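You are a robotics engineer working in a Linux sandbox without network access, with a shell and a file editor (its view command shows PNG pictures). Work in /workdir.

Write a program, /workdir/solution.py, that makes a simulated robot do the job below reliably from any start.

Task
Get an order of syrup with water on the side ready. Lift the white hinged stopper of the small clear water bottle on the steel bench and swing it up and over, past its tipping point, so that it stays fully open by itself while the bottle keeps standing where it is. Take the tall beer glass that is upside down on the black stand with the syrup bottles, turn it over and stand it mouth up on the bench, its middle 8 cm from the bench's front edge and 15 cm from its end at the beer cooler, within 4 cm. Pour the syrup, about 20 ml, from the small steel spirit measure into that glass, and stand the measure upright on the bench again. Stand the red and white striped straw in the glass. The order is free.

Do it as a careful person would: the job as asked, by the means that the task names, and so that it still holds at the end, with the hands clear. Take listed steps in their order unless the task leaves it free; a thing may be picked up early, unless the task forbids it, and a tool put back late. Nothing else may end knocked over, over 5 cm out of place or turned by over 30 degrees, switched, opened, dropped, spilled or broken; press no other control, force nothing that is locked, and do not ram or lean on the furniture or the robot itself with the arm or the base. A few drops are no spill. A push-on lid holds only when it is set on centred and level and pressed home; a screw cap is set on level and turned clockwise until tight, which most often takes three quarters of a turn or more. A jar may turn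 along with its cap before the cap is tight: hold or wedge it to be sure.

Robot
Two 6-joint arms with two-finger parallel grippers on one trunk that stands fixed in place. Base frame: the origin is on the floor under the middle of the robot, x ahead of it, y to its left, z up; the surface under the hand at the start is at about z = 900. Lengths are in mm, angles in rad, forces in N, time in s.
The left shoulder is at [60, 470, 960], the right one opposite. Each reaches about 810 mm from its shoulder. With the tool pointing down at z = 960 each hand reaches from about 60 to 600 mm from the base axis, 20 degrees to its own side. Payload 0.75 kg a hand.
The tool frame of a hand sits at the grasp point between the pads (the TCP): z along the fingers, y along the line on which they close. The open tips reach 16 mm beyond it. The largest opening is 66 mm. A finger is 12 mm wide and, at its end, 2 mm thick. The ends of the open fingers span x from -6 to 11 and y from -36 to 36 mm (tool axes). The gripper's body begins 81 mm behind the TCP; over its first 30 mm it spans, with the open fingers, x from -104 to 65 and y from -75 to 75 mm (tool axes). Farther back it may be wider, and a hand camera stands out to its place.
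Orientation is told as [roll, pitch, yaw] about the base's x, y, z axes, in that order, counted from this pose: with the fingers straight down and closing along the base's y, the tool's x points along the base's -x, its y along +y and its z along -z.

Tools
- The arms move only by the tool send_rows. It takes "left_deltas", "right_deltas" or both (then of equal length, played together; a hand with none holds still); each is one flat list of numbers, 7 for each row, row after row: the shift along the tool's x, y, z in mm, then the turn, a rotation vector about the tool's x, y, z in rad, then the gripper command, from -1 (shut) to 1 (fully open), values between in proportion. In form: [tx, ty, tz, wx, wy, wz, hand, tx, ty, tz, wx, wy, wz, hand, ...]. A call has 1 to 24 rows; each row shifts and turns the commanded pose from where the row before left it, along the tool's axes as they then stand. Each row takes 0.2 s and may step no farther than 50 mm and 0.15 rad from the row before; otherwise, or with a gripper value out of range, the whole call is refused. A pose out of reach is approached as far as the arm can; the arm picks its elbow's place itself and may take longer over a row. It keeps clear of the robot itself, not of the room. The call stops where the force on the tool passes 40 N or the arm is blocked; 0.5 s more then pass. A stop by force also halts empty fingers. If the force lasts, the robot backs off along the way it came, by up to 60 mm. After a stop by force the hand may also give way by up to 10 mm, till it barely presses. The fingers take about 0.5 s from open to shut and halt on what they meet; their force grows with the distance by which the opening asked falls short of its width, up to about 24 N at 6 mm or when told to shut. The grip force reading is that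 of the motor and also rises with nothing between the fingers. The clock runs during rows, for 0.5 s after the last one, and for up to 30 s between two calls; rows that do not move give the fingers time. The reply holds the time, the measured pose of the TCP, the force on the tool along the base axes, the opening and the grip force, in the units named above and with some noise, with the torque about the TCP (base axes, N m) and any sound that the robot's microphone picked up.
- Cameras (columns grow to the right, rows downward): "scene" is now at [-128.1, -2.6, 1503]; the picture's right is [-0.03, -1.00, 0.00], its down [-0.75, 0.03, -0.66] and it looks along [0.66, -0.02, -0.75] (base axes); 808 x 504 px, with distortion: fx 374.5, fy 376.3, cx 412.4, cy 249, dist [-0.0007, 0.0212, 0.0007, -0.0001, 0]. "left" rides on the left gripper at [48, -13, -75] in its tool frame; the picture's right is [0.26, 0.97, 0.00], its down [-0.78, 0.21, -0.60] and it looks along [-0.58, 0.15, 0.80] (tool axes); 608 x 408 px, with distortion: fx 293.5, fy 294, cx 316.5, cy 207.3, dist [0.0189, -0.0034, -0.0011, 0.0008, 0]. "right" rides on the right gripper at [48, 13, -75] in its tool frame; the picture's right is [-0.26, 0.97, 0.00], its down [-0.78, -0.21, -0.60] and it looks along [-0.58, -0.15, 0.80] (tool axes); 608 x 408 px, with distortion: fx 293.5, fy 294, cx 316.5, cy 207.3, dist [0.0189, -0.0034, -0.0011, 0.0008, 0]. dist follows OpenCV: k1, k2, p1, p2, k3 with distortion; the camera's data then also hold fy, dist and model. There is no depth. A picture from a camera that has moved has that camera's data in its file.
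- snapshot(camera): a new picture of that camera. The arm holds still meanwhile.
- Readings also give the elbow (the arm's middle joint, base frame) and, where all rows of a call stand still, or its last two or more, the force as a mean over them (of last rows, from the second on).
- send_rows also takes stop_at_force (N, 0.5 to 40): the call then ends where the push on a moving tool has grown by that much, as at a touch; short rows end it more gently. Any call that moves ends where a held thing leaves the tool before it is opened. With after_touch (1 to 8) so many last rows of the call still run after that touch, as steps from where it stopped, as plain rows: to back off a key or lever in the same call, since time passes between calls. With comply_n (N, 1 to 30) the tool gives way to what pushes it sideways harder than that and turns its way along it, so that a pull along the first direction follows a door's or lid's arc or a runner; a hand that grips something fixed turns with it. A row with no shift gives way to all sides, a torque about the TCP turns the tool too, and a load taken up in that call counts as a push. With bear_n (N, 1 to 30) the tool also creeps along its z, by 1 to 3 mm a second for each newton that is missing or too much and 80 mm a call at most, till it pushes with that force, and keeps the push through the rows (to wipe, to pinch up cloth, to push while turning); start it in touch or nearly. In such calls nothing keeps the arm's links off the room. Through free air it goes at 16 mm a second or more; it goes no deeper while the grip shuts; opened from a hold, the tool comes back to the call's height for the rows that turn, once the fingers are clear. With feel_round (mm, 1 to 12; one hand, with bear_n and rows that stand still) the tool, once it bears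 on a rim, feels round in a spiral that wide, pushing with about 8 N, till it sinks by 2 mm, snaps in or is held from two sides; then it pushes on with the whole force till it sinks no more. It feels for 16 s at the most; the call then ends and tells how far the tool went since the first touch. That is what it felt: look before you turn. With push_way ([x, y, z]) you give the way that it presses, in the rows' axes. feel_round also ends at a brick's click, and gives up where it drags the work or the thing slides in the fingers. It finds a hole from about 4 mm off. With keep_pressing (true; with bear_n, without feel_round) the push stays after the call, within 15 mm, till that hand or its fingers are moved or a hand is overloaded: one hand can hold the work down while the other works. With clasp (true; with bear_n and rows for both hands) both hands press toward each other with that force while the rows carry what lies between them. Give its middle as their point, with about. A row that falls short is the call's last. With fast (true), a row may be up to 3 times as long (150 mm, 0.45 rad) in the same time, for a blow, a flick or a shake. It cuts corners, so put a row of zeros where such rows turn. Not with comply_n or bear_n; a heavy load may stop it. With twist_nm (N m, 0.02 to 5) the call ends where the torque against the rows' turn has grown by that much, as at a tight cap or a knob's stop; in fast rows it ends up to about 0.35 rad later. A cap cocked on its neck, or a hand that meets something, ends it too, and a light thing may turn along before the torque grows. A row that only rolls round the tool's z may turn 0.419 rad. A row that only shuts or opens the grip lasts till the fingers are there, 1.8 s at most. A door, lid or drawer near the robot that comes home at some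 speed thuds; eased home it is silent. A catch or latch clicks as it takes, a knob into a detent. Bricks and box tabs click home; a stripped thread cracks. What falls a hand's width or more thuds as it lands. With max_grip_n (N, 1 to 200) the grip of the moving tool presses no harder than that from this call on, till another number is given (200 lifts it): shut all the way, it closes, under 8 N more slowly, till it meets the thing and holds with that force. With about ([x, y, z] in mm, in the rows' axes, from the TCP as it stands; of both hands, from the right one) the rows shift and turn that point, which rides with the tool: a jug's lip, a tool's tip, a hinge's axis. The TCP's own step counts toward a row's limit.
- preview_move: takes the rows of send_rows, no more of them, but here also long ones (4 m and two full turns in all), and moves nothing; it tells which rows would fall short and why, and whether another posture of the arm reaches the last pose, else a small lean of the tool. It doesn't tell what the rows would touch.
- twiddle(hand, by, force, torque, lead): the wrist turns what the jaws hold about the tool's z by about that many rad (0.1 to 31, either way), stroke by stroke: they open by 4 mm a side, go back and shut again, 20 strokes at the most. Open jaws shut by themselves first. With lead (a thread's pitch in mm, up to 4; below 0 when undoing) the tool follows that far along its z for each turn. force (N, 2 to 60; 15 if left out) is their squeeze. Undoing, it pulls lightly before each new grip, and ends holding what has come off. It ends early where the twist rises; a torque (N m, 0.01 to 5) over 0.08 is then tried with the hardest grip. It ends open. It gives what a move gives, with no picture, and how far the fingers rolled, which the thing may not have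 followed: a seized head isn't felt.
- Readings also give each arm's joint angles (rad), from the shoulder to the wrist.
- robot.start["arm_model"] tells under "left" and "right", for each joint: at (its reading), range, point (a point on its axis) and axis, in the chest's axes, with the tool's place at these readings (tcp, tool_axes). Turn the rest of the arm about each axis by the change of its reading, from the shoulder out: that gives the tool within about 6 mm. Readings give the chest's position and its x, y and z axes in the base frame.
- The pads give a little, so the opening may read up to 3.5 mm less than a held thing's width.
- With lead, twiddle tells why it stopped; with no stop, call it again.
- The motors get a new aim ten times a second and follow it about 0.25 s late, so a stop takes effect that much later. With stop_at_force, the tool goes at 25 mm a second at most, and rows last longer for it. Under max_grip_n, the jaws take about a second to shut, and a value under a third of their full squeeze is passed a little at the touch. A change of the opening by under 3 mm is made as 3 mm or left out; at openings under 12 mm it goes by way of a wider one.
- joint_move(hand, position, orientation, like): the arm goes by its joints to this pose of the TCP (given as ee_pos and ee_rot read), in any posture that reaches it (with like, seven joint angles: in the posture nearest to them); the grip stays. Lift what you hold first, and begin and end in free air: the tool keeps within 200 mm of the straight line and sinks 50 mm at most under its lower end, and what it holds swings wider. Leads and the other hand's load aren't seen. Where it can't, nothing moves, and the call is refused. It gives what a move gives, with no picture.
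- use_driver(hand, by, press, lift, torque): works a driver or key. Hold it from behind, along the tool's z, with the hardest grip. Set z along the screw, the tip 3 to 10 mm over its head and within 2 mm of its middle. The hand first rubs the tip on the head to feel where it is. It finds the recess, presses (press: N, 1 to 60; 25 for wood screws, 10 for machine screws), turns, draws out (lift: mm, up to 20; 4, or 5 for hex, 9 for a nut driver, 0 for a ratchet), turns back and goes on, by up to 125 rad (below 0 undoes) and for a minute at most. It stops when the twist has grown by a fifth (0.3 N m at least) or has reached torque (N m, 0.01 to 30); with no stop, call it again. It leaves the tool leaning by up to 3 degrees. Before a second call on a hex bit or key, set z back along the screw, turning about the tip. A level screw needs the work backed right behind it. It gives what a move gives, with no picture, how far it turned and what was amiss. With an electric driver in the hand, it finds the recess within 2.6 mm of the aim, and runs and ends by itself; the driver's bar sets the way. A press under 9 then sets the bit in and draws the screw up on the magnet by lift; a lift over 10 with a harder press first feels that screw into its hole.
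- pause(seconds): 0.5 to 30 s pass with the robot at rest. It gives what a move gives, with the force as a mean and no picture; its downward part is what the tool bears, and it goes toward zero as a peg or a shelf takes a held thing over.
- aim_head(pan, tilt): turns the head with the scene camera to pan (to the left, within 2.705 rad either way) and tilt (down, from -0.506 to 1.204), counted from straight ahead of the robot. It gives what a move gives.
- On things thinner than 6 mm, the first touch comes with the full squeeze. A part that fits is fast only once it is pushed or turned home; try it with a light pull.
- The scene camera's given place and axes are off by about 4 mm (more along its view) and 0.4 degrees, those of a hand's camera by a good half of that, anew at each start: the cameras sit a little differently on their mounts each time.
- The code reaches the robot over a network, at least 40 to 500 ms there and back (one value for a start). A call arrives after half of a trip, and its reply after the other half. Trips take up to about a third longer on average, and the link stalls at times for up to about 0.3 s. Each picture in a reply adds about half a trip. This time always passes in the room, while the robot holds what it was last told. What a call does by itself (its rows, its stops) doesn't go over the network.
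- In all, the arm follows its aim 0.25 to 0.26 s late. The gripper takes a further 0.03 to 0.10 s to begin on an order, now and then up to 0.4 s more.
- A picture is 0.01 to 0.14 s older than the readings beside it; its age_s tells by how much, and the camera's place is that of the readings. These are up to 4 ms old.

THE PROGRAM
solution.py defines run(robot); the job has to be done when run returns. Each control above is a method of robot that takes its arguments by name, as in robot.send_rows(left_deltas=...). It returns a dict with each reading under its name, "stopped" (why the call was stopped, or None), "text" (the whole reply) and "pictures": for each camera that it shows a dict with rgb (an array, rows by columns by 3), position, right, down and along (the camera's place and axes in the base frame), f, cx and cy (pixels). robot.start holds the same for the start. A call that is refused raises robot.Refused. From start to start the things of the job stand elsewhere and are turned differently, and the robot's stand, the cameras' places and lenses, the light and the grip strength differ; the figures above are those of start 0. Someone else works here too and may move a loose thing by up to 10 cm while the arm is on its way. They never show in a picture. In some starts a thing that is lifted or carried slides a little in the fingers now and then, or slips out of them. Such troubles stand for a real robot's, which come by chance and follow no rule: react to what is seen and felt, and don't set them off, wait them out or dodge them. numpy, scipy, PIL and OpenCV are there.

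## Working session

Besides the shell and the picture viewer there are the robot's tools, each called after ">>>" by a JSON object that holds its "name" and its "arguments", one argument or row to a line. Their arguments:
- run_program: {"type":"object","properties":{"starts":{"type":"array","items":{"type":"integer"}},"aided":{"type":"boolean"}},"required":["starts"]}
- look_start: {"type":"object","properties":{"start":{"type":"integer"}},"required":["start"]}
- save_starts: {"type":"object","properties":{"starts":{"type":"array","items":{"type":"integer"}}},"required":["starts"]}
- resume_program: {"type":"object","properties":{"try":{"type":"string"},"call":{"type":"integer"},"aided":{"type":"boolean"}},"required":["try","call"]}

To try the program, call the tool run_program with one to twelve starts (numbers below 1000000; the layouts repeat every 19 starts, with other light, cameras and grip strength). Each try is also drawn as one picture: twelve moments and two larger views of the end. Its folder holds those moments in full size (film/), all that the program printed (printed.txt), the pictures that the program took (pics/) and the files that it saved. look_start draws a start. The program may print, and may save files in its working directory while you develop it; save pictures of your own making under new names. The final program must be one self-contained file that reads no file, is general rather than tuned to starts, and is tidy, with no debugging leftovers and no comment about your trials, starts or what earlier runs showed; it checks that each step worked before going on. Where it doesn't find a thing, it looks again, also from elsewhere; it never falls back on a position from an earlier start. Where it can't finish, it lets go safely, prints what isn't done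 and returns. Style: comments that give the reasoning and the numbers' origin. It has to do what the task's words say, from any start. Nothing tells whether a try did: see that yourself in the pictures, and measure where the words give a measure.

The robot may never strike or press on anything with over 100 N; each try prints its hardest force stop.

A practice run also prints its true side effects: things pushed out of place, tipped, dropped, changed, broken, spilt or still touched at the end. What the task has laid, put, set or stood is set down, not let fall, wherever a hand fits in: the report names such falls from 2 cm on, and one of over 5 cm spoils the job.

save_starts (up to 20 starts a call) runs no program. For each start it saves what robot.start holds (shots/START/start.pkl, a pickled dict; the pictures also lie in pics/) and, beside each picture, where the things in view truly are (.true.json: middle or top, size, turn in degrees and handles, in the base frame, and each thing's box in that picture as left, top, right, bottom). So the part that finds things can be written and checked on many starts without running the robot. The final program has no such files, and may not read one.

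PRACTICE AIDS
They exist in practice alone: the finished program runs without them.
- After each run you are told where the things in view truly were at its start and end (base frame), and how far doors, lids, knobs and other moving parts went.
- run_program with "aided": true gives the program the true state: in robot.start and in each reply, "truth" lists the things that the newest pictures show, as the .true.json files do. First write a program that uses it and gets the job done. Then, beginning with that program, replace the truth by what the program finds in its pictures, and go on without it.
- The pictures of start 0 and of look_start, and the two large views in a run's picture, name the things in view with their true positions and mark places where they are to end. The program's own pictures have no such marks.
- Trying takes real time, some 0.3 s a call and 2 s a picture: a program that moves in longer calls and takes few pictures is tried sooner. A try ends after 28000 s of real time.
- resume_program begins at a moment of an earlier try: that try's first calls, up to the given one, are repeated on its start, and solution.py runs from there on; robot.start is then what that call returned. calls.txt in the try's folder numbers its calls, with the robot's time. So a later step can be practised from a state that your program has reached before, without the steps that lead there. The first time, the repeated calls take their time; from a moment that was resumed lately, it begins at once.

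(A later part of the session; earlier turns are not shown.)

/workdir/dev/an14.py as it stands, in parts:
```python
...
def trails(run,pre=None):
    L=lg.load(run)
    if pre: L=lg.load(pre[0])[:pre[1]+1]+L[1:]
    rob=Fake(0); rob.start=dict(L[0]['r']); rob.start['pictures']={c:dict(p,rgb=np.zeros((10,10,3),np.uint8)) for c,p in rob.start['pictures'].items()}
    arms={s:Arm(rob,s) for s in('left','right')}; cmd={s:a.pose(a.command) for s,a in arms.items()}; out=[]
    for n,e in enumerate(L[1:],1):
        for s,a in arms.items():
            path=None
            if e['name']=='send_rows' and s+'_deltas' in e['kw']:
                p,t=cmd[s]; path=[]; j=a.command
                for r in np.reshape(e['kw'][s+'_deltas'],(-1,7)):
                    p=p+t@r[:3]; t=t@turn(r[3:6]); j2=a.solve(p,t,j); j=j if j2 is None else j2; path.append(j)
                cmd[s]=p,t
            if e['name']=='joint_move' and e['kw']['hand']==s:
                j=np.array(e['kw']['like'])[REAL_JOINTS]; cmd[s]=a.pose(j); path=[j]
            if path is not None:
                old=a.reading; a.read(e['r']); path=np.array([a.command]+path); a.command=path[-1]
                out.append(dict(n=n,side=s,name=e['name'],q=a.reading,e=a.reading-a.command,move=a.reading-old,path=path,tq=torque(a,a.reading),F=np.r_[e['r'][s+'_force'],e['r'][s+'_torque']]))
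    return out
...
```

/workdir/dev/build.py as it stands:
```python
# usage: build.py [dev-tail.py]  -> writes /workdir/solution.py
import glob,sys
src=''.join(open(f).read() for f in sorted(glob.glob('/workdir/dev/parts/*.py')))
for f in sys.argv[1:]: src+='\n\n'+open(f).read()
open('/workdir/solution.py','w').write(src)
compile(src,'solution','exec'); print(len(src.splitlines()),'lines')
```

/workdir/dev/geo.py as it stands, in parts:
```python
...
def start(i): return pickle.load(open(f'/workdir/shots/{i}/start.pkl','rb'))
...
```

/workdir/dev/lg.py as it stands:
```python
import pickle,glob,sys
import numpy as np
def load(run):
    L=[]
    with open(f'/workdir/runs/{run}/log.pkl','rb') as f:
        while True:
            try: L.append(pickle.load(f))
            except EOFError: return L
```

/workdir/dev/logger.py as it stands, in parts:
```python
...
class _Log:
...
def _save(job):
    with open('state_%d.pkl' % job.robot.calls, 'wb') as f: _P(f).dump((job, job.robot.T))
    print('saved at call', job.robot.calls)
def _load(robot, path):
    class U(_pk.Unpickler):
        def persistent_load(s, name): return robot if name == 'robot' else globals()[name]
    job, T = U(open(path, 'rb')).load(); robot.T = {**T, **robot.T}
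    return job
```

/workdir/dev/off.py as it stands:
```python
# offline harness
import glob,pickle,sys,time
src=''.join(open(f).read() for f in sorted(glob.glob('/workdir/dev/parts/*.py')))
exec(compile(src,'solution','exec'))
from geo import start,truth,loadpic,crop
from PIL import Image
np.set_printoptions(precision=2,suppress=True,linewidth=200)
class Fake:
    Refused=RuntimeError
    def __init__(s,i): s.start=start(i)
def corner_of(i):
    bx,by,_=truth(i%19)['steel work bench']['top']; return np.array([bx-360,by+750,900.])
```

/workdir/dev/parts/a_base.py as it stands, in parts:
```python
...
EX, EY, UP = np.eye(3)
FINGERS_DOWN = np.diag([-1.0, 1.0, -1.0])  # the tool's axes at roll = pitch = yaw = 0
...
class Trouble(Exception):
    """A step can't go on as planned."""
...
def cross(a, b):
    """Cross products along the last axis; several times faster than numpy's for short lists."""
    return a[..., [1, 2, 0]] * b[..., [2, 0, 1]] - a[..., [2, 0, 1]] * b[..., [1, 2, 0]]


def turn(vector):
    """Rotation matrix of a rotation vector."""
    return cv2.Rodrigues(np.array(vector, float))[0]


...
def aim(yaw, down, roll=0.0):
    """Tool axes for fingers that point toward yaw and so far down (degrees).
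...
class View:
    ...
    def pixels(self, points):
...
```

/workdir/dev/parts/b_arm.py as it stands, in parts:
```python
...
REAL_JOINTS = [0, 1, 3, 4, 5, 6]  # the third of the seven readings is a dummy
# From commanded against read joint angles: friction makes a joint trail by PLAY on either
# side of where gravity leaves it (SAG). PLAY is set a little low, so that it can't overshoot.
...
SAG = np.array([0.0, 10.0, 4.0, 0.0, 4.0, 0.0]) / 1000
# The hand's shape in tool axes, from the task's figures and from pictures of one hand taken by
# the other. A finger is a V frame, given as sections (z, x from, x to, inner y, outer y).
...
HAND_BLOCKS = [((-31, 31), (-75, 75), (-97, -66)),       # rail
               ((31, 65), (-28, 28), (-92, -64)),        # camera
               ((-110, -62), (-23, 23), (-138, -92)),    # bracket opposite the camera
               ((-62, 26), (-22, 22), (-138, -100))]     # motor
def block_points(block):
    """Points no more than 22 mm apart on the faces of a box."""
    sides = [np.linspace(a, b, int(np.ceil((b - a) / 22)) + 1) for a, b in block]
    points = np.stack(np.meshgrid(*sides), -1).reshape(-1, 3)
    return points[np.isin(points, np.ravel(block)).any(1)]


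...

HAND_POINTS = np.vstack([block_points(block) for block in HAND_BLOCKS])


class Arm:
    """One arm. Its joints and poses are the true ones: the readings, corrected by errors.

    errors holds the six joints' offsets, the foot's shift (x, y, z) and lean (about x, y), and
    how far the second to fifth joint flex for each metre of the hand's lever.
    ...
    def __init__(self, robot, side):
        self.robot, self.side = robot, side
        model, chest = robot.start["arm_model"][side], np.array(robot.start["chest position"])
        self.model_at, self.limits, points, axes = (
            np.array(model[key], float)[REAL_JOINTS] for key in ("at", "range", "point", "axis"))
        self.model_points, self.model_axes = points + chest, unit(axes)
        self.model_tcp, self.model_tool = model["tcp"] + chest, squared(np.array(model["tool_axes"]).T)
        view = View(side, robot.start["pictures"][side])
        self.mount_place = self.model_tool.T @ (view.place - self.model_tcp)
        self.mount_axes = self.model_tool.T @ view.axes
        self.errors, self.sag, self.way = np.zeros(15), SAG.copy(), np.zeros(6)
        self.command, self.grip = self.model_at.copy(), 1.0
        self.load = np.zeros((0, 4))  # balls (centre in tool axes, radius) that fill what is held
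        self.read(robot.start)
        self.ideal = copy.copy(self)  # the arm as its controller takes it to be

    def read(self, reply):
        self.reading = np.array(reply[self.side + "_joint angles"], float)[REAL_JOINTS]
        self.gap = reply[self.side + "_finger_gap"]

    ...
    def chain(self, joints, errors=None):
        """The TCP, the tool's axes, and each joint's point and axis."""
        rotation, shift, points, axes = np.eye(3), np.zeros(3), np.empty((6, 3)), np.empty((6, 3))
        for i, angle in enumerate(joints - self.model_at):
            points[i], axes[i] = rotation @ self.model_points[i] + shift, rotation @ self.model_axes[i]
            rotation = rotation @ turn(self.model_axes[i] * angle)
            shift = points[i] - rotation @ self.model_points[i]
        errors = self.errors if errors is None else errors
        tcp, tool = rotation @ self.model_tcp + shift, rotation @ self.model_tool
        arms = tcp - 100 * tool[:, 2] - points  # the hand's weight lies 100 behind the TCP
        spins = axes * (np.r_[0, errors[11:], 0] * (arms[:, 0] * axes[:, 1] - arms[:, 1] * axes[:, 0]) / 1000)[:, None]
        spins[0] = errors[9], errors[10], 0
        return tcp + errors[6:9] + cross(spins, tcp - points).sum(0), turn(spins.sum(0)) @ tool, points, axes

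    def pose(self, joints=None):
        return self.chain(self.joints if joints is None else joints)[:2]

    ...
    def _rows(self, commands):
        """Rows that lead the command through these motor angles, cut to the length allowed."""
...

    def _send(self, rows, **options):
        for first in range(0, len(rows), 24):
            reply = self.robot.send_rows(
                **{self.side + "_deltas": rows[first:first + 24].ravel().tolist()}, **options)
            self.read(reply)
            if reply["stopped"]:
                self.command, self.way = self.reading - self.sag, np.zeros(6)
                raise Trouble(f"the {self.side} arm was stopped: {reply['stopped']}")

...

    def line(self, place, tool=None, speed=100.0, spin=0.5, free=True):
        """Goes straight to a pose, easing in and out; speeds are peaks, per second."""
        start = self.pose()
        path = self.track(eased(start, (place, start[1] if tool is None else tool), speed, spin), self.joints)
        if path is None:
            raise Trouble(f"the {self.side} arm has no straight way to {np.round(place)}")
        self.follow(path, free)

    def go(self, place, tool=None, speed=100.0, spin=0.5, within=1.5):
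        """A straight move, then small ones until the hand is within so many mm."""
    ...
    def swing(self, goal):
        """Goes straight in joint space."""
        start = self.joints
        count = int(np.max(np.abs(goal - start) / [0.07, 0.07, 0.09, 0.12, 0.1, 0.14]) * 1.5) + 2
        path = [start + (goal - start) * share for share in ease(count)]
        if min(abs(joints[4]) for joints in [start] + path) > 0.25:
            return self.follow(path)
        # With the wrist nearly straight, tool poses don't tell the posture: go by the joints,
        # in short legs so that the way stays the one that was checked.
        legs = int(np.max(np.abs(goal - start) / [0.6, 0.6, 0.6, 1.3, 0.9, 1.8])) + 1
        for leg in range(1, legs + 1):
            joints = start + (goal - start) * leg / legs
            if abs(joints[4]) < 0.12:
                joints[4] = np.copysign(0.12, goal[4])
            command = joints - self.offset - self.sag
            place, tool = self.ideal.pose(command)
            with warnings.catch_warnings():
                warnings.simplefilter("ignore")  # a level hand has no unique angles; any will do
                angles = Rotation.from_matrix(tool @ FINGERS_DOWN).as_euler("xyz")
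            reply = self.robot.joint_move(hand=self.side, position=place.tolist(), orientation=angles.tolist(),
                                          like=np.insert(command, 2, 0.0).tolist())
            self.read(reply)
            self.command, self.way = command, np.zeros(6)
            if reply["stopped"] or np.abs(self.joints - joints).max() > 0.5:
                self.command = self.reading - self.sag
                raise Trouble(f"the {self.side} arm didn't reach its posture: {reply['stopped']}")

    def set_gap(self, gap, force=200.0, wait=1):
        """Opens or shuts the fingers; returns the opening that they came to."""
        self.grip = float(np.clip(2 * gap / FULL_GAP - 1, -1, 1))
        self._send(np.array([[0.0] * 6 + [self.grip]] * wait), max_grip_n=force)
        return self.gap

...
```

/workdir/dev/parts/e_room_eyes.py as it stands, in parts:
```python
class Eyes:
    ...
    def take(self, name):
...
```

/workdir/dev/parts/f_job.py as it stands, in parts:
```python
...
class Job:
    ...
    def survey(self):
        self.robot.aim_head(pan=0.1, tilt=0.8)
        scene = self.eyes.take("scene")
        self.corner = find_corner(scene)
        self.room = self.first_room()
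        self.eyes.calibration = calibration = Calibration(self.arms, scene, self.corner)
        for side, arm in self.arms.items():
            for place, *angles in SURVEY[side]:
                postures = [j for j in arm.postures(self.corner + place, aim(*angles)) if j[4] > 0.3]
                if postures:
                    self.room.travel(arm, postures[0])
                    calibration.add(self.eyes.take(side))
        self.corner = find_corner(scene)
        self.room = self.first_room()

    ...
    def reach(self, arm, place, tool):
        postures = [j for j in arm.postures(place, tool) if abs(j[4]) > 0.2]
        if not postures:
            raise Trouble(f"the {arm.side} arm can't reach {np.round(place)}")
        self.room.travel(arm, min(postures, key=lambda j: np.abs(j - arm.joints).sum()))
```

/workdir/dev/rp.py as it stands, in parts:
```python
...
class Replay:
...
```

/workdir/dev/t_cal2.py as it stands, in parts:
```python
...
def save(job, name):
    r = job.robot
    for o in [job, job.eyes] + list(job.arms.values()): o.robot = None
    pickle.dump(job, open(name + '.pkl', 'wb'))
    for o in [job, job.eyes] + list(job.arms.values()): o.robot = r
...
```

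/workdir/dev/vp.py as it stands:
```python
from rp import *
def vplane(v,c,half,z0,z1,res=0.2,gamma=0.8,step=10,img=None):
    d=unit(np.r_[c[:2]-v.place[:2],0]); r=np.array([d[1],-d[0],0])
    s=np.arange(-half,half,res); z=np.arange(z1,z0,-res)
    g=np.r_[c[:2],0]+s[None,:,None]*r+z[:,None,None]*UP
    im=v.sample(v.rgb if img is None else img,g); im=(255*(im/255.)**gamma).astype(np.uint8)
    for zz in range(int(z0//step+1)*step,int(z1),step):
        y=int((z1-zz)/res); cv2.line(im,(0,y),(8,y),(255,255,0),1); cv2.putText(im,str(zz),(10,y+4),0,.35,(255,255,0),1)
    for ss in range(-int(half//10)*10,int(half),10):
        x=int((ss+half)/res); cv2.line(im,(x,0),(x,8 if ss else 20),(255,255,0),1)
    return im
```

View /workdir/pics/a.png

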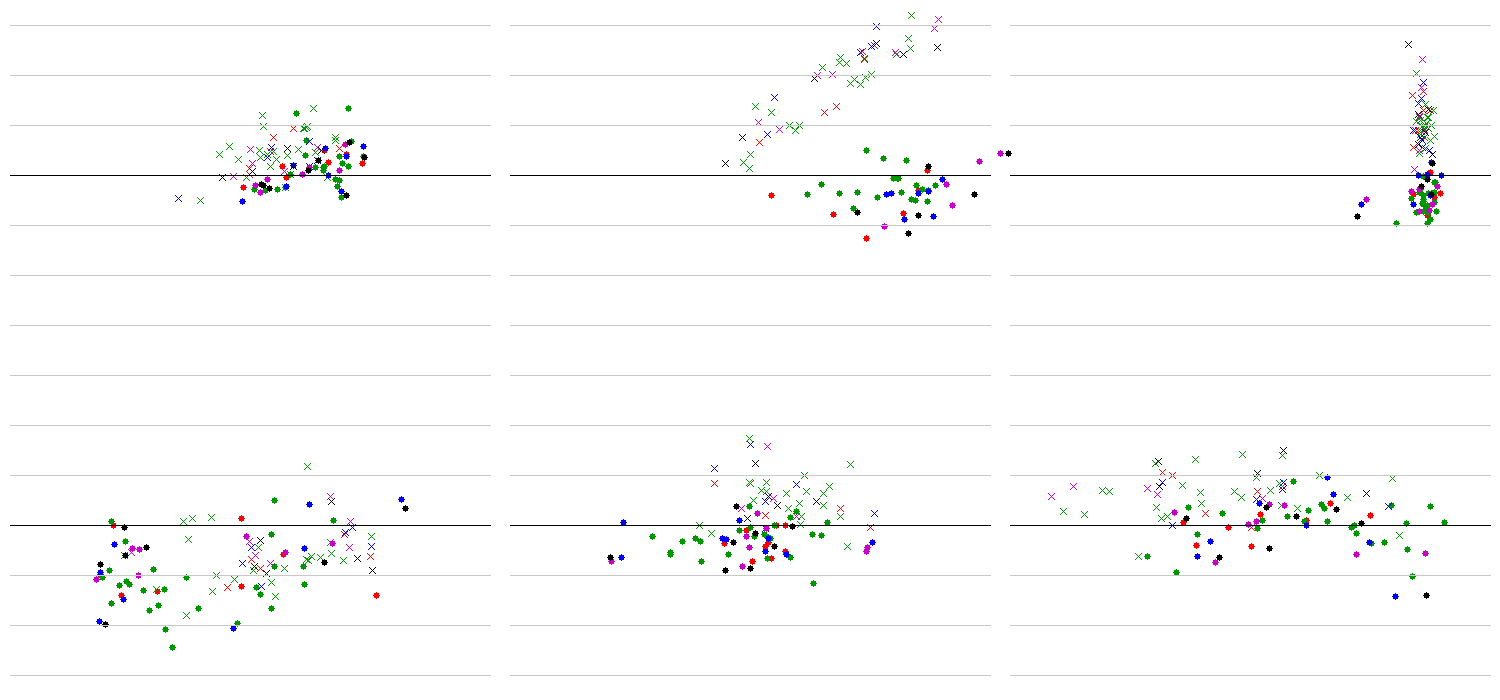

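```bash
cd /workdir/dev; cat > an15.py <<'EOF'
from an14 import *
D=[]
for run in ('009_start0','010_start5','011_start0','011_start3','011_start7','007_start3','007_start8','008_start11'):
    try: T=trails(run)
    except Exception as e: print(run,e); continue
    for o in T:
        o['run']=run
        if o['name']=='send_rows' and len(o['path'])>=4 and np.abs(o['path'][-1]-o['path'][-2]).max()<0.025: D.append(o)
print(len(D))
for i in range(6):
    S=[o for o in D if abs(o['move'][i])>0.02 and (o['path'][-1][i]-o['path'][-3][i])*o['move'][i]>0]
    d=np.array([np.sign(o['move'][i]) for o in S]); t=np.array([o['tq'][i] for o in S]); e=np.array([o['e'][i] for o in S])*1000; q=np.array([o['q'][i] for o in S])
    v=np.array([o['path'][-1][i]-o['path'][-3][i] for o in S])*1000
    A=np.c_[np.ones(len(S)),t,-d,-d*np.abs(t),q,v]
    x=np.linalg.lstsq(A,e,rcond=None)[0]; r=e-A@x
    print(i,len(S),'const,tq,play,play*tq,q,v',x,'rms',r.std().round(1))
    keys=sorted(set((o['run'],o['side']) for o in S))
    print('    ',' '.join('%s%s %.1f/%.1f'%(k[0][:3]+k[0][9:],k[1][0],r[m].mean(),r[m].std()) for k in keys for m in [np.array([(o['run'],o['side'])==k for o in S])]))
for o in trails('010_start5')[:40]:
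    print(o['n'],o['name'][:4],len(o['path'])-1,'move',(o['move']*1000).round(),'e',(o['e']*1000).round(), 'last',((o['path'][-1]-o['path'][-2])*1000).round())
EOF
python3 an15.py
```

```text
008_start11 'like'
135
0 119 const,tq,play,play*tq,q,v [-0.03  0.    1.19  0.    3.66 -0.05] rms 3.5
     0090l 0.6/2.3 0090r 0.1/2.8 0105l 0.1/4.2 0105r 1.9/3.2 0110l -0.4/4.0 0110r -1.7/2.9 0113l -0.3/2.2 0113r -0.5/2.2 0117l -0.7/3.2 0117r -1.4/3.0
1 119 const,tq,play,play*tq,q,v [-15.22   6.29   7.47   1.78 -17.47  -0.02] rms 3.9
     0090l -0.1/2.3 0090r -1.9/5.2 0105l 0.1/3.8 0105r -0.0/2.2 0110l 0.0/2.9 0110r 1.9/5.0 0113l -0.5/2.4 0113r 1.3/3.6 0117l -1.7/4.0 0117r -1.1/4.9
2 121 const,tq,play,play*tq,q,v [ 6.62 -0.09 19.52 -3.82 -1.63 -0.05] rms 4.0
     0090l -0.6/3.2 0090r 1.8/4.6 0105l -0.4/2.8 0105r -1.9/3.2 0110l 2.1/3.4 0110r 1.1/4.4 0113l -1.7/4.5 0113r 0.6/5.1 0117l 2.0/2.4 0117r 1.0/4.7
3 126 const,tq,play,play*tq,q,v [-6.71 10.87  1.14 -3.03  1.09 -0.02] rms 6.0
     0090l -2.3/5.3 0090r 2.3/5.3 0105l -1.1/6.4 0105r -1.4/5.4 0110l -2.4/5.0 0110r 1.5/6.7 0113l 2.4/4.2 0113r 2.8/1.7 0117l 1.2/5.6 0117r 1.7/6.8
4 115 const,tq,play,play*tq,q,v [ 0.49  3.17  4.84 -5.17  0.68 -0.01] rms 4.0
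     0090l -0.7/2.9 0090r -1.4/2.8 0105l -0.3/3.7 0105r 1.2/3.8 0110l 0.0/4.9 0110r 1.7/4.1 0113l 0.2/5.0 0113r -1.4/3.0 0117l -1.3/3.9 0117r -0.3/4.9
5 126 const,tq,play,play*tq,q,v [    2.83 -3106.14     1.38 -3895.36    -0.31    -0.07] rms 4.5
     0090l 0.8/3.5 0090r -2.8/5.4 0105l 0.2/4.2 0105r 0.8/4.4 0110l -0.3/5.7 0110r -0.6/5.5 0113l 0.1/4.1 0113r -0.8/2.9 0117l -0.3/4.5 0117r -0.1/4.9
3 send 17 move [ -59. -511.  600.  983. -472. -971.] e [ -1.   2.  -5. -12.   5.   8.] last [ -1.  -7.   9.  14.  -7. -14.]
5 send 19 move [ 724.  -96.  152. -494. -401. 1592.] e [ 13.   3.  -2. -18.  -4.   9.] last [ 6. -1.  1. -4. -3. 13.]
7 send 22 move [-523.  980. -892.  389.  635. -332.] e [  5.  -5.   5. -11.  -2.   7.] last [-3.  6. -5.  2.  4. -2.]
9 send 18 move [  246.   -38.   255.   -16.  -324. -1571.] e [-3. 25. -6. -9.  5.  2.] last [  2.  -0.   2.  -0.  -3. -14.]
11 send 16 move [ 658.  -77. -209. -914.  139.  388.] e [ 2. 24. 14. -4. -6.  4.] last [  7.  -1.  -2. -10.   2.   4.]
13 send 18 move [  21.  -12.  -41.  -81.  177. 1564.] e [  6.  23.   8. -12.  -3.   2.] last [ 0. -0. -0. -1.  2. 14.]
15 send 24 move [  398.  -213.   529.  -836.  -540. -1452.] e [ 2. 23.  0. -4. 10.  7.] last [ 16.  -9.  22. -34. -24. -62.]
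16 send 11 move [ 157.  -82.  197. -324. -204. -564.] e [ 4. 23. -4. -2. 18.  4.] last [  3.  -2.   4.  -7.  -4. -11.]
18 send 24 move [-777. -145. -108. 1188.  333.  614.] e [ 11.  13.  10. -17.  -3.  -2.] last [-51.  -9.  -7.  77.  22.  39.]
19 send 5 move [-133.  -23.  -17.  206.   56.  108.] e [  9.  13.  11. -12.  -4.   5.] last [-6. -1. -1.  9.  3.  5.]
21 send 8 move [  96.  191. -386.  428.  122.  215.] e [  7.  -4.   8. -25.  -2.   2.] last [  4.   8. -16.  19.   5.   9.]
23 send 24 move [-178.  270. -143.  160. -134. 1718.] e [  8.  -5.   5. -17.   3.   8.] last [-6. 10. -5.  5. -5. 65.]
24 send 12 move [-96. 147. -72.  86. -73. 923.] e [  4.  -5.  10. -13.   0.   0.] last [-1.  1. -1.  1. -1.  9.]
26 send 24 move [   20.  -155.   238.   -59.    28. -2177.] e [-1. 23. -5. -9. -4.  8.] last [   1.  -10.   14.   -4.    2. -136.]
27 send 24 move [   20.  -163.   228.   -63.    31. -2173.] e [  0.  18.  -6. -13.  -0.   7.] last [ 0. -0.  1. -0.  0. -6.]
29 send 13 move [ -69. -352.  -47. -391.  157. 1051.] e [ -3.  10.  10.   2.  -2. -10.] last [-1. -6. -1. -7.  3. 18.]
31 send 24 move [ 544.  773. -501. -283.   33. 2095.] e [ 1. -1.  9. -9. -0.  4.] last [ 3.  4. -3. -1.  0. 10.]
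33 send 17 move [ -241.  -737.   486.   363.    18. -1262.] e [ 10.   9.  -0. -17.  -3.   7.] last [ -2.  -7.   5.   4.   0. -12.]
35 send 12 move [-516.   25.  232.  686.   14. -473.] e [  2.  -7.  -4. -16.  -0.   5.] last [-10.   0.   5.  13.   0.  -9.]
37 send 24 move [ 1129.   281.  -325. -1475.   -75.  2012.] e [ 2. -1. 11. -7.  6.  0.] last [ 23.   6.  -7. -30.  -1.  41.]
38 send 2 move [ 17.   5.  -5. -22.   0.  35.] e [-0. -1. 11. -4.  8.  1.] last [ 5.  1. -1. -6. -0.  9.]
40 send 17 move [ -213.   -12.   -11.   127.   138. -1470.] e [  8.  19.  11. -12.  -3.   6.] last [ -2.  -0.  -0.   1.   1. -15.]
42 send 16 move [-293.   78.   47.  295. -514.  967.] e [  5.  -4.  -2. -13.   8.   3.] last [ -6.   2.   1.   6. -10.  19.]
44 send 24 move [  794.  -590.   346.  -988.   625. -1288.] e [18.  9. -1. -4. 14. 12.] last [ 29. -22.  13. -37.  23. -48.]
45 send 2 move [ 30. -17.  12. -35.  26. -40.] e [23. 10.  0. -8. 21. 13.] last [  6.  -5.   3.  -8.   5. -11.]
47 send 24 move [-738.  185.  -42. 1295. -520. 1199.] e [ 14.  -6.  12. -22.   2.   3.] last [-30.   7.  -2.  51. -18.  44.]
48 send 10 move [-246.   61.  -14.  436. -165.  398.] e [ 10.  -4.   9. -21.   4.   1.] last [-5.  1. -0. 10. -4.  9.]
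50 send 16 move [  673.   127.  -368. -1124.   596.  -112.] e [ 7. -2. 11. -7.  2. 10.] last [  8.   1.  -4. -13.   7.  -1.]
52 send 8 move [-228.  147.  131.  126. -143. -567.] e [ 7. -7. -0. -8.  7.  9.] last [-10.   7.   5.   5.  -6. -24.]
54 send 24 move [   66.   131.  -349.  -260.    32. -2433.] e [ 3. -4. 14. -7.  2. 11.] last [  3.   5. -14. -10.   1. -99.]
55 send 7 move [  12.   21.  -56.  -38.    7. -372.] e [ 5. -1. 10. -7.  5.  2.] last [ 0.  0. -1. -1.  0. -9.]
57 send 24 move [-155.   40.   59.  560.  195. 2418.] e [  7.  -3.  -5. -11.  -1.  -2.] last [-6.  2.  2. 21.  8. 91.]
58 send 6 move [-17.   3.  11.  65.  19. 286.] e [  8.  -5.  -1. -11.  -5.   4.] last [-1.  0.  0.  2.  1.  9.]
60 send 8 move [ 287.   -8.  -35. -519.  -48.  457.] e [ 2. 25. 12. -4.  9.  1.] last [ 12.  -1.  -1. -22.  -2.  20.]
62 send 24 move [-1066.  -178.   100.  1110.  -205.   288.] e [  5.  19.  -7. -13.   7.   4.] last [-5. -1.  1.  6. -1.  2.]
64 send 20 move [ 883.  288. -142. -478.  -96.  384.] e [ -1.  -2.  12. -11.   2.  -0.] last [ 6.  2. -1. -3. -1.  3.]
66 send 24 move [-1078.  -208.   255.   759.   416.  -768.] e [  4.  20.  -8. -12.  -1.   3.] last [-15.  -3.   3.  10.   6. -10.]
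67 send 1 move [-4. -3.  2.  4.  0. -3.] e [  5.  18.  -7. -11.  -3.   4.] last [-5. -1.  1.  4.  2. -4.]
69 join 1 move [ 210.  -28.    5.  413. -794.  202.] e [ -2.  27.   0. -15.   7.   6.] last [ 217.  -37.   -2.  417. -804.  200.]
70 join 1 move [ 214.  -46.    9.  458. -796.  169.] e [ -6.  27.   5.  23.  13. -25.] last [ 218.  -46.    5.  420. -802.  200.]
```

```bash
cd /workdir/dev; sed -i "s/cmd={s:a.pose(a.command) for s,a in arms.items()}/cmd={s:(np.array([300,470 if s=='left' else -470,1160.]),FINGERS_DOWN) for s,a in arms.items()}/" an14.py; python3 - <<'EOF'
import sys; sys.path.insert(0,'.')
from off import *
for i in (0,3,5,7,11): s=start(i); print(s['left_ee_pos'],s['left_ee_rot'],s['right_ee_pos'],s['right_ee_rot'])
EOF
python3 an15.py | head -14; python3 an14.py
```

```text
[300.5, 469.9, 1157.5] [0.002, 0.009, 0.002] [300.3, -470.0, 1158.7] [0.002, 0.006, -0.003]
[300.2, 470.2, 1158.3] [-0.002, 0.007, -0.002] [300.6, -469.6, 1157.9] [0.002, 0.007, 0.001]
[300.6, 470.4, 1157.9] [0.0, 0.007, 0.0] [300.7, -470.4, 1158.0] [-0.002, 0.007, 0.002]
[300.8, 469.6, 1158.7] [0.0, 0.002, 0.002] [300.3, -470.5, 1158.6] [-0.002, 0.005, 0.002]
[300.4, 470.6, 1158.1] [0.0, 0.007, -0.002] [300.7, -469.8, 1158.3] [0.002, 0.007, 0.0]
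008_start11 'like'
136
0 119 const,tq,play,play*tq,q,v [-0.71 -0.    0.82  0.    1.43 -0.08] rms 3.1
     0090l -0.0/2.8 0090r -1.3/2.1 0105l -1.6/2.9 0105r 1.5/2.3 0110l -0.6/2.0 0110r -0.7/2.1 0113l 0.3/3.0 0113r 1.8/1.8 0117l 2.5/4.4 0117r -0.0/3.9
1 119 const,tq,play,play*tq,q,v [-0.65  3.48  7.2   1.82 -3.83 -0.02] rms 3.5
     0090l 1.9/2.4 0090r -2.4/3.5 0105l -0.4/2.8 0105r 0.6/1.6 0110l 2.0/2.6 0110r 1.3/4.2 0113l -1.7/2.3 0113r 1.1/2.7 0117l -0.2/4.4 0117r -2.4/4.5
2 122 const,tq,play,play*tq,q,v [15.95 -1.87 26.6  -5.75 -2.   -0.04] rms 3.6
     0090l -0.5/2.0 0090r 0.4/3.9 0105l -0.3/2.8 0105r -0.2/3.8 0110l 2.3/3.2 0110r -1.1/4.1 0113l -0.1/4.1 0113r -0.8/4.5 0117l 0.5/2.9 0117r 1.4/3.5
3 127 const,tq,play,play*tq,q,v [-2.85 11.97  1.11  0.4   0.7  -0.05] rms 4.3
     0090l -1.0/2.9 0090r 1.9/3.7 0105l 0.5/3.8 0105r -1.9/3.2 0110l -0.2/3.3 0110r 0.5/5.3 0113l 2.4/2.2 0113r 1.8/1.6 0117l -2.8/6.4 0117r 0.3/5.6
4 116 const,tq,play,play*tq,q,v [ 0.11  4.56  4.46 -4.36  0.16 -0.02] rms 3.6
     0090l -1.6/2.5 0090r -1.5/1.5 0105l 0.9/3.1 0105r 0.2/2.8 0110l -1.0/4.0 0110r 1.2/3.0 0113l 1.2/3.4 0113r -1.1/2.5 0117l -3.6/5.0 0117r 1.4/4.0
5 126 const,tq,play,play*tq,q,v [   0.72  706.87    0.87 -113.04   -0.18   -0.08] rms 4.1
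     0090l 2.2/2.5 0090r 0.4/3.0 0105l -1.1/3.9 0105r -1.2/3.4 0110l 0.2/4.7 0110r 1.2/4.3 0113l -0.0/2.3 0113r -0.1/2.6 0117l 4.1/4.3 0117r 0.5/6.0
27 2 dcmd [  3.  -9.  13.  -2. -21. -47.] move [  0. -12.  14.   3. -21. -56.] e [ 0. 20. -4. -3.  9.  5.] tq [0.   1.5  3.69 0.27 0.2  0.  ]
29 1 dcmd [0. 0. 0. 0. 0. 0.] move [ 2.  0.  2. -2. -1. -5.] e [ 2. 20. -2. -5.  8.  0.] tq [0.   1.5  3.69 0.27 0.2  0.  ]
30 8 dcmd [-248.  165. -206. -173. -418. -160.] move [-245.  141. -194. -169. -412. -153.] e [ 6. -4. 10. -2. 14.  7.] tq [0.   2.47 3.88 0.19 0.28 0.  ]
31 1 dcmd [-345.  233. -268. -206. -660. -383.] move [-347.  236. -261. -201. -667. -391.] e [ 4. -1. 17.  3.  7. -0.] tq [ 0.    3.89  3.95 -0.1   0.25  0.  ]
32 1 dcmd [-342.  241. -274. -216. -661. -385.] move [-344.  243. -280. -230. -663. -369.] e [  2.   1.  11. -10.   5.  16.] tq [ 0.    5.11  3.77 -0.41  0.1   0.  ]
33 8 dcmd [-271.  256.  -93. -115. -440. -118.] move [-270.  260.  -92. -110. -442. -132.] e [ 3.  5. 12. -6.  3.  2.] tq [ 0.    6.24  3.5  -0.51  0.12  0.  ]
34 9 dcmd [141.  73. -62.  39. 143. -27.] move [136.  71. -56.  40. 136. -32.] e [-2.  3. 18. -5. -4. -3.] tq [ 0.    6.65  3.56 -0.49  0.14  0.  ]
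36 3 dcmd [   5.  -42.   35.  -11.    4. -136.] move [   5.    0.   17.   -8.    9. -131.] e [-1. 45.  0. -2.  1.  2.] tq [ 0.    6.65  3.55 -0.48  0.15  0.  ]
38 6 dcmd [   6.  -43.   27.   12.    1. -149.] move [   2.  -40.   28.    5.    0. -148.] e [-5. 48.  1. -9. -0.  3.] tq [ 0.    6.46  3.56 -0.48  0.14  0.  ]
39 3 dcmd [  11.  -26.   29.    6.    6. -149.] move [  12.  -26.   23.    2.    5. -141.] e [ -4.  49.  -5. -13.  -1.  11.] tq [ 0.    6.33  3.57 -0.48  0.14  0.  ]
40 3 dcmd [   6.  -23.   37.   10.    8. -158.] move [   5.  -28.   40.   24.    6. -171.] e [-5. 44. -2.  2. -3. -2.] tq [ 0.    6.18  3.56 -0.48  0.15  0.  ]
42 6 dcmd [-163.  -82.  119.  -37. -163.  -21.] move [-155.  -84.  121.  -42. -156.  -13.] e [ 2. 41.  0. -4.  4.  6.] tq [ 0.    5.63  3.45 -0.5   0.16  0.  ]
```

View /workdir/pics/a.png

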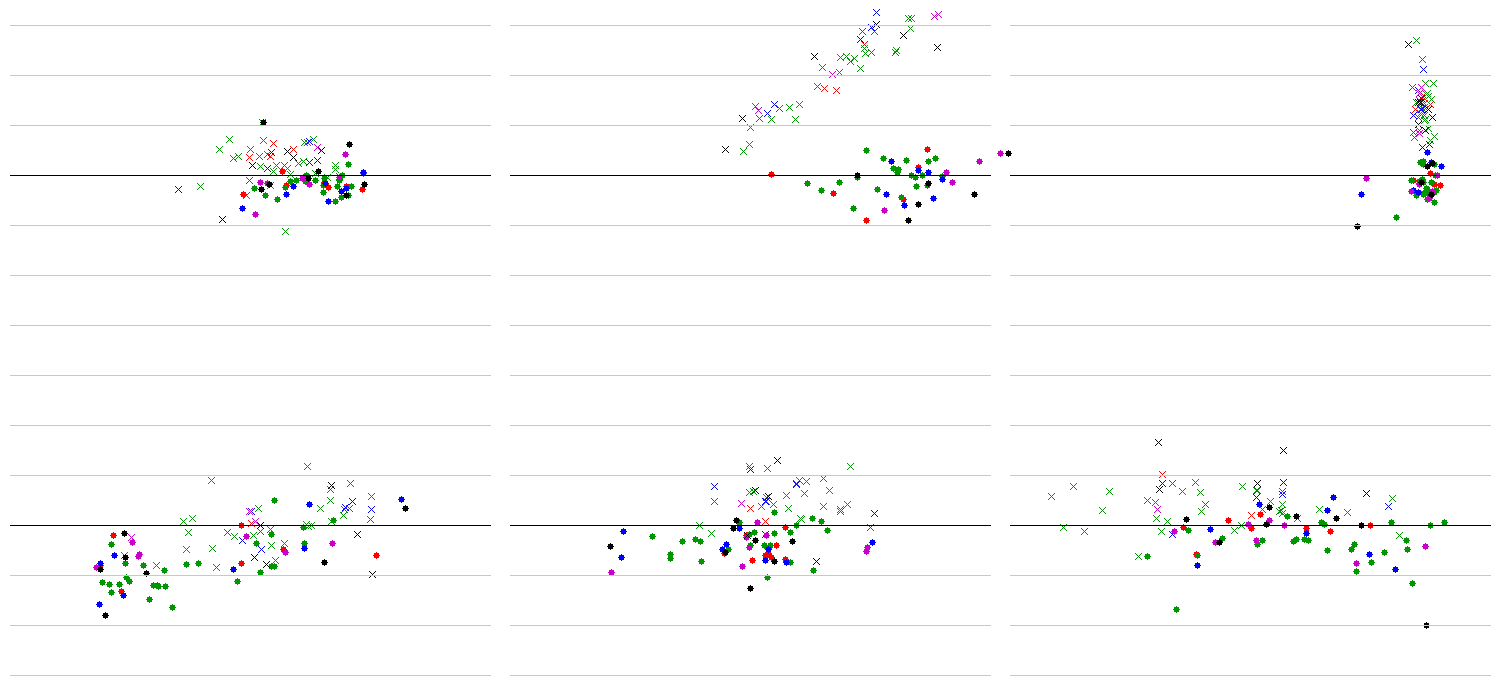

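```bash
cd /workdir/dev; cat > an16.py <<'EOF'
from an14 import *
D=[]
for run in ('009_start0','010_start5','011_start0','011_start3','011_start7'): D+=trails(run)
D+=trails('012_start0',('011_start0',28))[-6:]*2
arm=Arm(Fake(0),'left')
def lever(q):
    tcp,tool,P,A=arm.chain(q); r=tcp-100*tool[:,2]-P; return (r[:,0]*A[:,1]-r[:,1]*A[:,0])/1000
D=[o for o in D if o['name']=='send_rows' and len(o['path'])>=4 and np.abs(o['path'][-1]-o['path'][-2]).max()<0.08]
for i in range(6):
    S=[o for o in D if abs(o['move'][i])>0.02 and (o['path'][-1][i]-o['path'][-3][i])*o['move'][i]>0]
    d=np.array([np.sign(o['move'][i]) for o in S]); t=np.array([lever(o['q'])[i] for o in S]); e=np.array([o['e'][i] for o in S])*1000
    v=np.array([o['path'][-1][i]-o['path'][-3][i] for o in S])*1000
    for name,A in (('full',np.c_[np.ones(len(S)),t,-d,-d*np.abs(t),v]),('nov',np.c_[np.ones(len(S)),t,-d,-d*np.abs(t)]),('simple',np.c_[t,-d])):
        x=np.linalg.lstsq(A,e,rcond=None)[0]; r=e-A@x
        print(i,len(S),name,x,'rms',r.std().round(1),'lever',np.percentile(t,[0,50,100]))
EOF
python3 an16.py
```

```text
0 164 full [ 0.34 -0.    1.2   0.   -0.03] rms 3.3 lever [0. 0. 0.]
0 164 nov [0.39 0.   2.02 0.  ] rms 3.3 lever [0. 0. 0.]
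0 164 simple [0.   1.97] rms 3.3 lever [0. 0. 0.]
1 171 full [-5.9  57.3   2.36 37.64  0.01] rms 3.4 lever [0.11 0.34 0.54]
1 171 nov [-5.93 57.4   2.34 37.4 ] rms 3.4 lever [0.11 0.34 0.54]
1 171 simple [38.28 14.05] rms 5.7 lever [0.11 0.34 0.54]
2 176 full [  0.67  16.94  14.01 -20.69  -0.02] rms 3.5 lever [0.2  0.32 0.38]
2 176 nov [  0.6   17.02  13.52 -17.82] rms 3.5 lever [0.2  0.32 0.38]
2 176 simple [19.01  7.81] rms 3.5 lever [0.2  0.32 0.38]
3 177 full [-2.96 53.11  1.08 -7.28 -0.04] rms 4.6 lever [-0.09  0.    0.1 ]
3 177 nov [-3.06 51.65  2.62 -9.5 ] rms 4.7 lever [-0.09  0.    0.1 ]
3 177 simple [54.16  2.47] rms 4.8 lever [-0.09  0.    0.1 ]
4 163 full [  0.28  27.17   4.08 -15.87  -0.03] rms 3.5 lever [-0.09  0.01  0.08]
4 163 nov [  0.38  27.55   4.69 -15.88] rms 3.5 lever [-0.09  0.01  0.08]
4 163 simple [27.23  4.25] rms 3.5 lever [-0.09  0.01  0.08]
5 178 full [    0.64 -8327.81     1.43 10537.41    -0.05] rms 4.5 lever [-0.  0.  0.]
5 178 nov [    0.97 -4346.69     4.07  4348.56] rms 4.9 lever [-0.  0.  0.]
5 178 simple [8045.46    4.15] rms 4.9 lever [-0.  0.  0.]
```

```bash
cd /workdir/dev; python3 - <<'EOF'
s=open('parts/b_arm.py').read()
old=s[s.index("# From commanded against read joint angles"):s.index("# The hand's shape")]
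s=s.replace(old,'''# From commanded against read joint angles: friction makes a joint trail by PLAY on either side
# of where gravity leaves it (SAG). Each is a fixed part and a part per metre of the hand's lever.
PLAY = np.array([[3.0, 2.0, 8.0, 3.0, 4.0, 4.0], [0, 37, 0, 0, 0, 0]]) / 1000
SAG = np.array([[0.0, -6.0, 6.0, 0.0, 0.0, 0.0], [0, 57, 0, 52, 27, 0]]) / 1000
''')
s=s.replace('''        self.errors, self.sag, self.way = np.zeros(15), SAG.copy(), np.zeros(6)
''','''        self.errors = np.zeros(15)
        self.way, self.bias = np.zeros(6), np.zeros((2, 6))  # each joint's last direction; see follow
''')
s=s.replace('''        arms = tcp - 100 * tool[:, 2] - points  # the hand's weight lies 100 behind the TCP
        spins = axes * (np.r_[0, errors[11:], 0] * (arms[:, 0] * axes[:, 1] - arms[:, 1] * axes[:, 0]) / 1000)[:, None]
''','''        spins = axes * (np.r_[0, errors[11:], 0] * levers(tcp, tool, points, axes))[:, None]
''')
s=s.replace('''HAND_POINTS = np.vstack([block_points(block) for block in HAND_BLOCKS])
''','''HAND_POINTS = np.vstack([block_points(block) for block in HAND_BLOCKS])


def levers(tcp, tool, points, axes):
    """The lever in metres about each joint of the hand's weight, which lies 100 behind the TCP."""
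    return cross(tcp - 100 * tool[:, 2] - points, axes)[:, 2] / 1000
''')
old=s[s.index("    def _send(self, rows"):s.index("    def line(self")]
s=s.replace(old,'''    def _command_for(self, joints):
        """The motor angles to ask for, so that the arm comes to rest at these joints."""
        factors = np.array([np.ones(6), levers(*self.chain(joints))])
        sag, play = (SAG * factors).sum(0), (PLAY * np.abs(factors)).sum(0)
        bias = (self.bias[0] * (1 - self.way) + self.bias[1] * (1 + self.way)) / 2
        return joints - self.offset - sag - bias + play * self.way

    def _send(self, rows, **options):
        for first in range(0, len(rows), 24):
            reply = self.robot.send_rows(
                **{self.side + "_deltas": rows[first:first + 24].ravel().tolist()}, **options)
            self.read(reply)
            if reply["stopped"]:
                self.jump(self.joints)
                raise Trouble(f"the {self.side} arm was stopped: {reply['stopped']}")

    def jump(self, joints):
        """A move by the joints. Rows are relative; this also tells where the command now stands."""
        self.way = np.zeros(6)
        command = self._command_for(joints)
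        place, tool = self.ideal.pose(command)
        with warnings.catch_warnings():
            warnings.simplefilter("ignore")  # a level hand has no unique angles; any will do
            angles = Rotation.from_matrix(tool @ FINGERS_DOWN).as_euler("xyz")
        reply = self.robot.joint_move(hand=self.side, position=place.tolist(), orientation=angles.tolist(),
                                      like=np.insert(command, 2, 0.0).tolist())
        self.read(reply)
        self.command = command
        if reply["stopped"] or np.abs(self.joints - joints).max() > 0.5:
            self.command = self._command_for(self.joints)
            raise Trouble(f"the {self.side} arm didn't reach its posture: {reply['stopped']}")

    def follow(self, path, learn=1.0):
        """Plays joint vectors, one a row, with friction and sag fed forward.

        What a joint still lacks at the end is learnt as a bias for its direction, and half of
        it for the other. Nothing must be learnt where the hand may bear on something.
        """
        commands, before, start = [], self.joints, self.reading
        for joints in path:
            self.way = np.clip(self.way + (joints - before) / 0.002, -1, 1)
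            commands.append(self._command_for(joints))
            before = joints
        self._send(self._rows(commands))
        lack = np.clip(self.joints - path[-1], -0.03, 0.03)
        lack *= learn * ((np.abs(self.reading - start) > 0.004) | (np.abs(lack) > 0.0025))
        self.bias += lack * (0.75 + 0.25 * np.array([-self.way, self.way]))

''')
s=s.replace("spin=0.5, free=True):","spin=0.5, learn=1.0):").replace("self.follow(path, free)","self.follow(path, learn)")
old=s[s.index("            return self.follow(path)"):s.index("    def set_gap")]
s=s.replace(old,'''            return self.follow(path, 0.4)  # at speed, much of what is lacking is chance
        # With the wrist nearly straight, tool poses don't tell the posture: go by the joints,
        # in short legs so that the way stays the one that was checked.
        legs = int(np.max(np.abs(goal - start) / [0.6, 0.6, 0.6, 1.3, 0.9, 1.8])) + 1
        for leg in range(1, legs + 1):
            joints = start + (goal - start) * leg / legs
            if abs(joints[4]) < 0.12:
                joints[4] = np.copysign(0.12, goal[4])
            self.jump(joints)

''')
open('parts/b_arm.py','w').write(s)
s=open('parts/f_job.py').read()
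s=s.replace('''        for side, arm in self.arms.items():
            for place''','''        for side, arm in self.arms.items():
            arm.jump(arm.joints)
            for place''')
open('parts/f_job.py','w').write(s)
EOF
python3 - <<'EOF'
from vp import *
R=Replay('011_start0')
vs=R.views
def best(c,z,n,names=None):
    out=[]
    for v in vs:
        P=np.array([np.r_[c,z[0]],np.r_[c,z[1]]]); uv=v.pixels(P)
        if v.name!='scene' and (uv>5).all() and (uv[:,0]<600).all() and (uv[:,1]<400).all() and ((P-v.place)@v.axes[:,2]>0).all(): out.append((-np.linalg.norm(uv[0]-uv[1]),v))
    return [v for _,v in sorted(out,key=lambda x:x[0])[:n]]
b=best([450,-72],(930,1120),4); print([v.file for v in b])
A=np.hstack([vplane(v,np.array([451.,-72.5]),45,880,1175,0.33,step=20) for v in b])
m=best([501,21],(900,990),4); print([v.file for v in m])
B=np.hstack([vplane(v,np.array([501.,21]),35,880,1010,0.25) for v in m])
Image.fromarray(A).save('../pics/a.png'); Image.fromarray(B).save('../pics/b.png')
EOF
```

```text
['047_right.png', '060_right.png', '055_right.png', '011_left.png']
['011_left.png', '032_right.png', '039_right.png', '047_right.png']
```

View /workdir/pics/a.png

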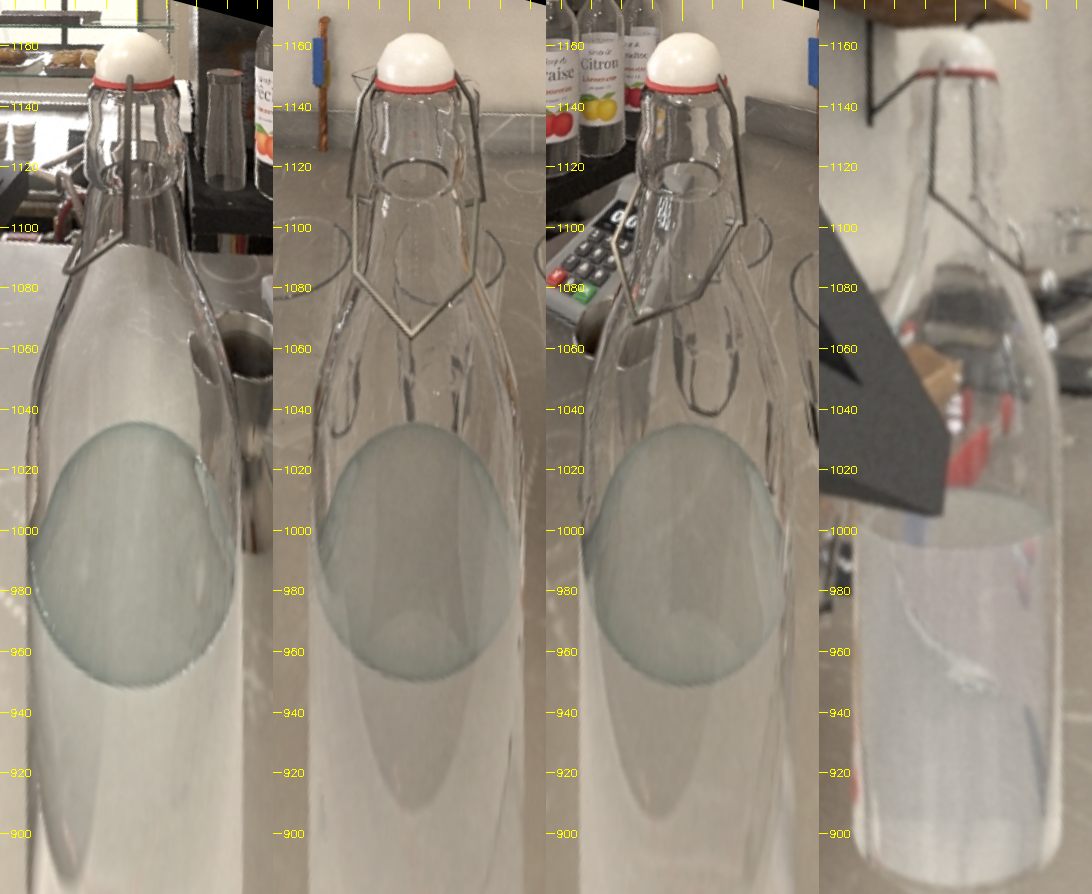

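View /workdir/pics/b.png

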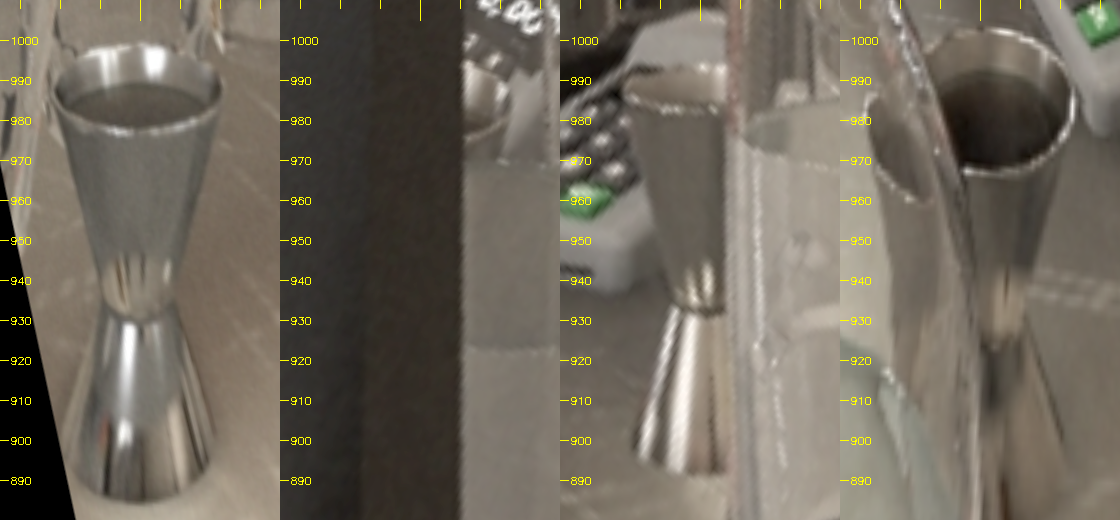

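```bash
cd /workdir/dev; cat > t2.py <<'EOF'
def st(robot, arm):
    t = robot.T['swing stopper']; r = robot.last
    return f"now {t['now']} pivot {t['pivot']} axis {t['axis']} F {np.array(r[arm.side + '_force'])} gap {arm.gap}"
def fix(job):
    for a in job.arms.values():
        if not hasattr(a, 'bias'): a.bias = np.zeros((2, 6)); a.jump(a.joints)
def run(robot):
    robot = _Log(robot, 28); job = _load(robot, '/workdir/runs/011_start0/state_28.pkl'); fix(job)
    R = job.right; robot.tag = 'look'
    P = np.array([451., -72.5, 1109])
    R.set_gap(44)
    def pose(a):
        Q = turn(-EY * np.radians(a))
        tool = Q @ aim(90, 0, 180)
        return P + Q @ np.array([0, -6, 50.]), tool
    p, t = pose(0)
    job.reach(R, p + [0, -60, 10], t)
    R.go(p, t, 40); print(R.pose()[0] - p, R.joints, st(robot, R))
    job.eyes.take('right'); _save(job)
    R.set_gap(0, 8, 4); print(st(robot, R))
    for a in range(10, 91, 10):
        p, t = pose(a); R.line(p, t, 25, 0.4, learn=0.5)
        if a % 30 == 0: job.eyes.take('right')
        print(a, R.pose()[0] - p, st(robot, R))
        if abs(robot.T['swing stopper']['pivot'][0] - 450) > 20: break
    R.set_gap(36, 200, 3); print(st(robot, R))
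    R.line(R.pose()[0] + [0, -70, 0], speed=50); job.eyes.take('right'); print(st(robot, R))
EOF
python3 build.py logger.py t2.py
```

```text
766 lines
```

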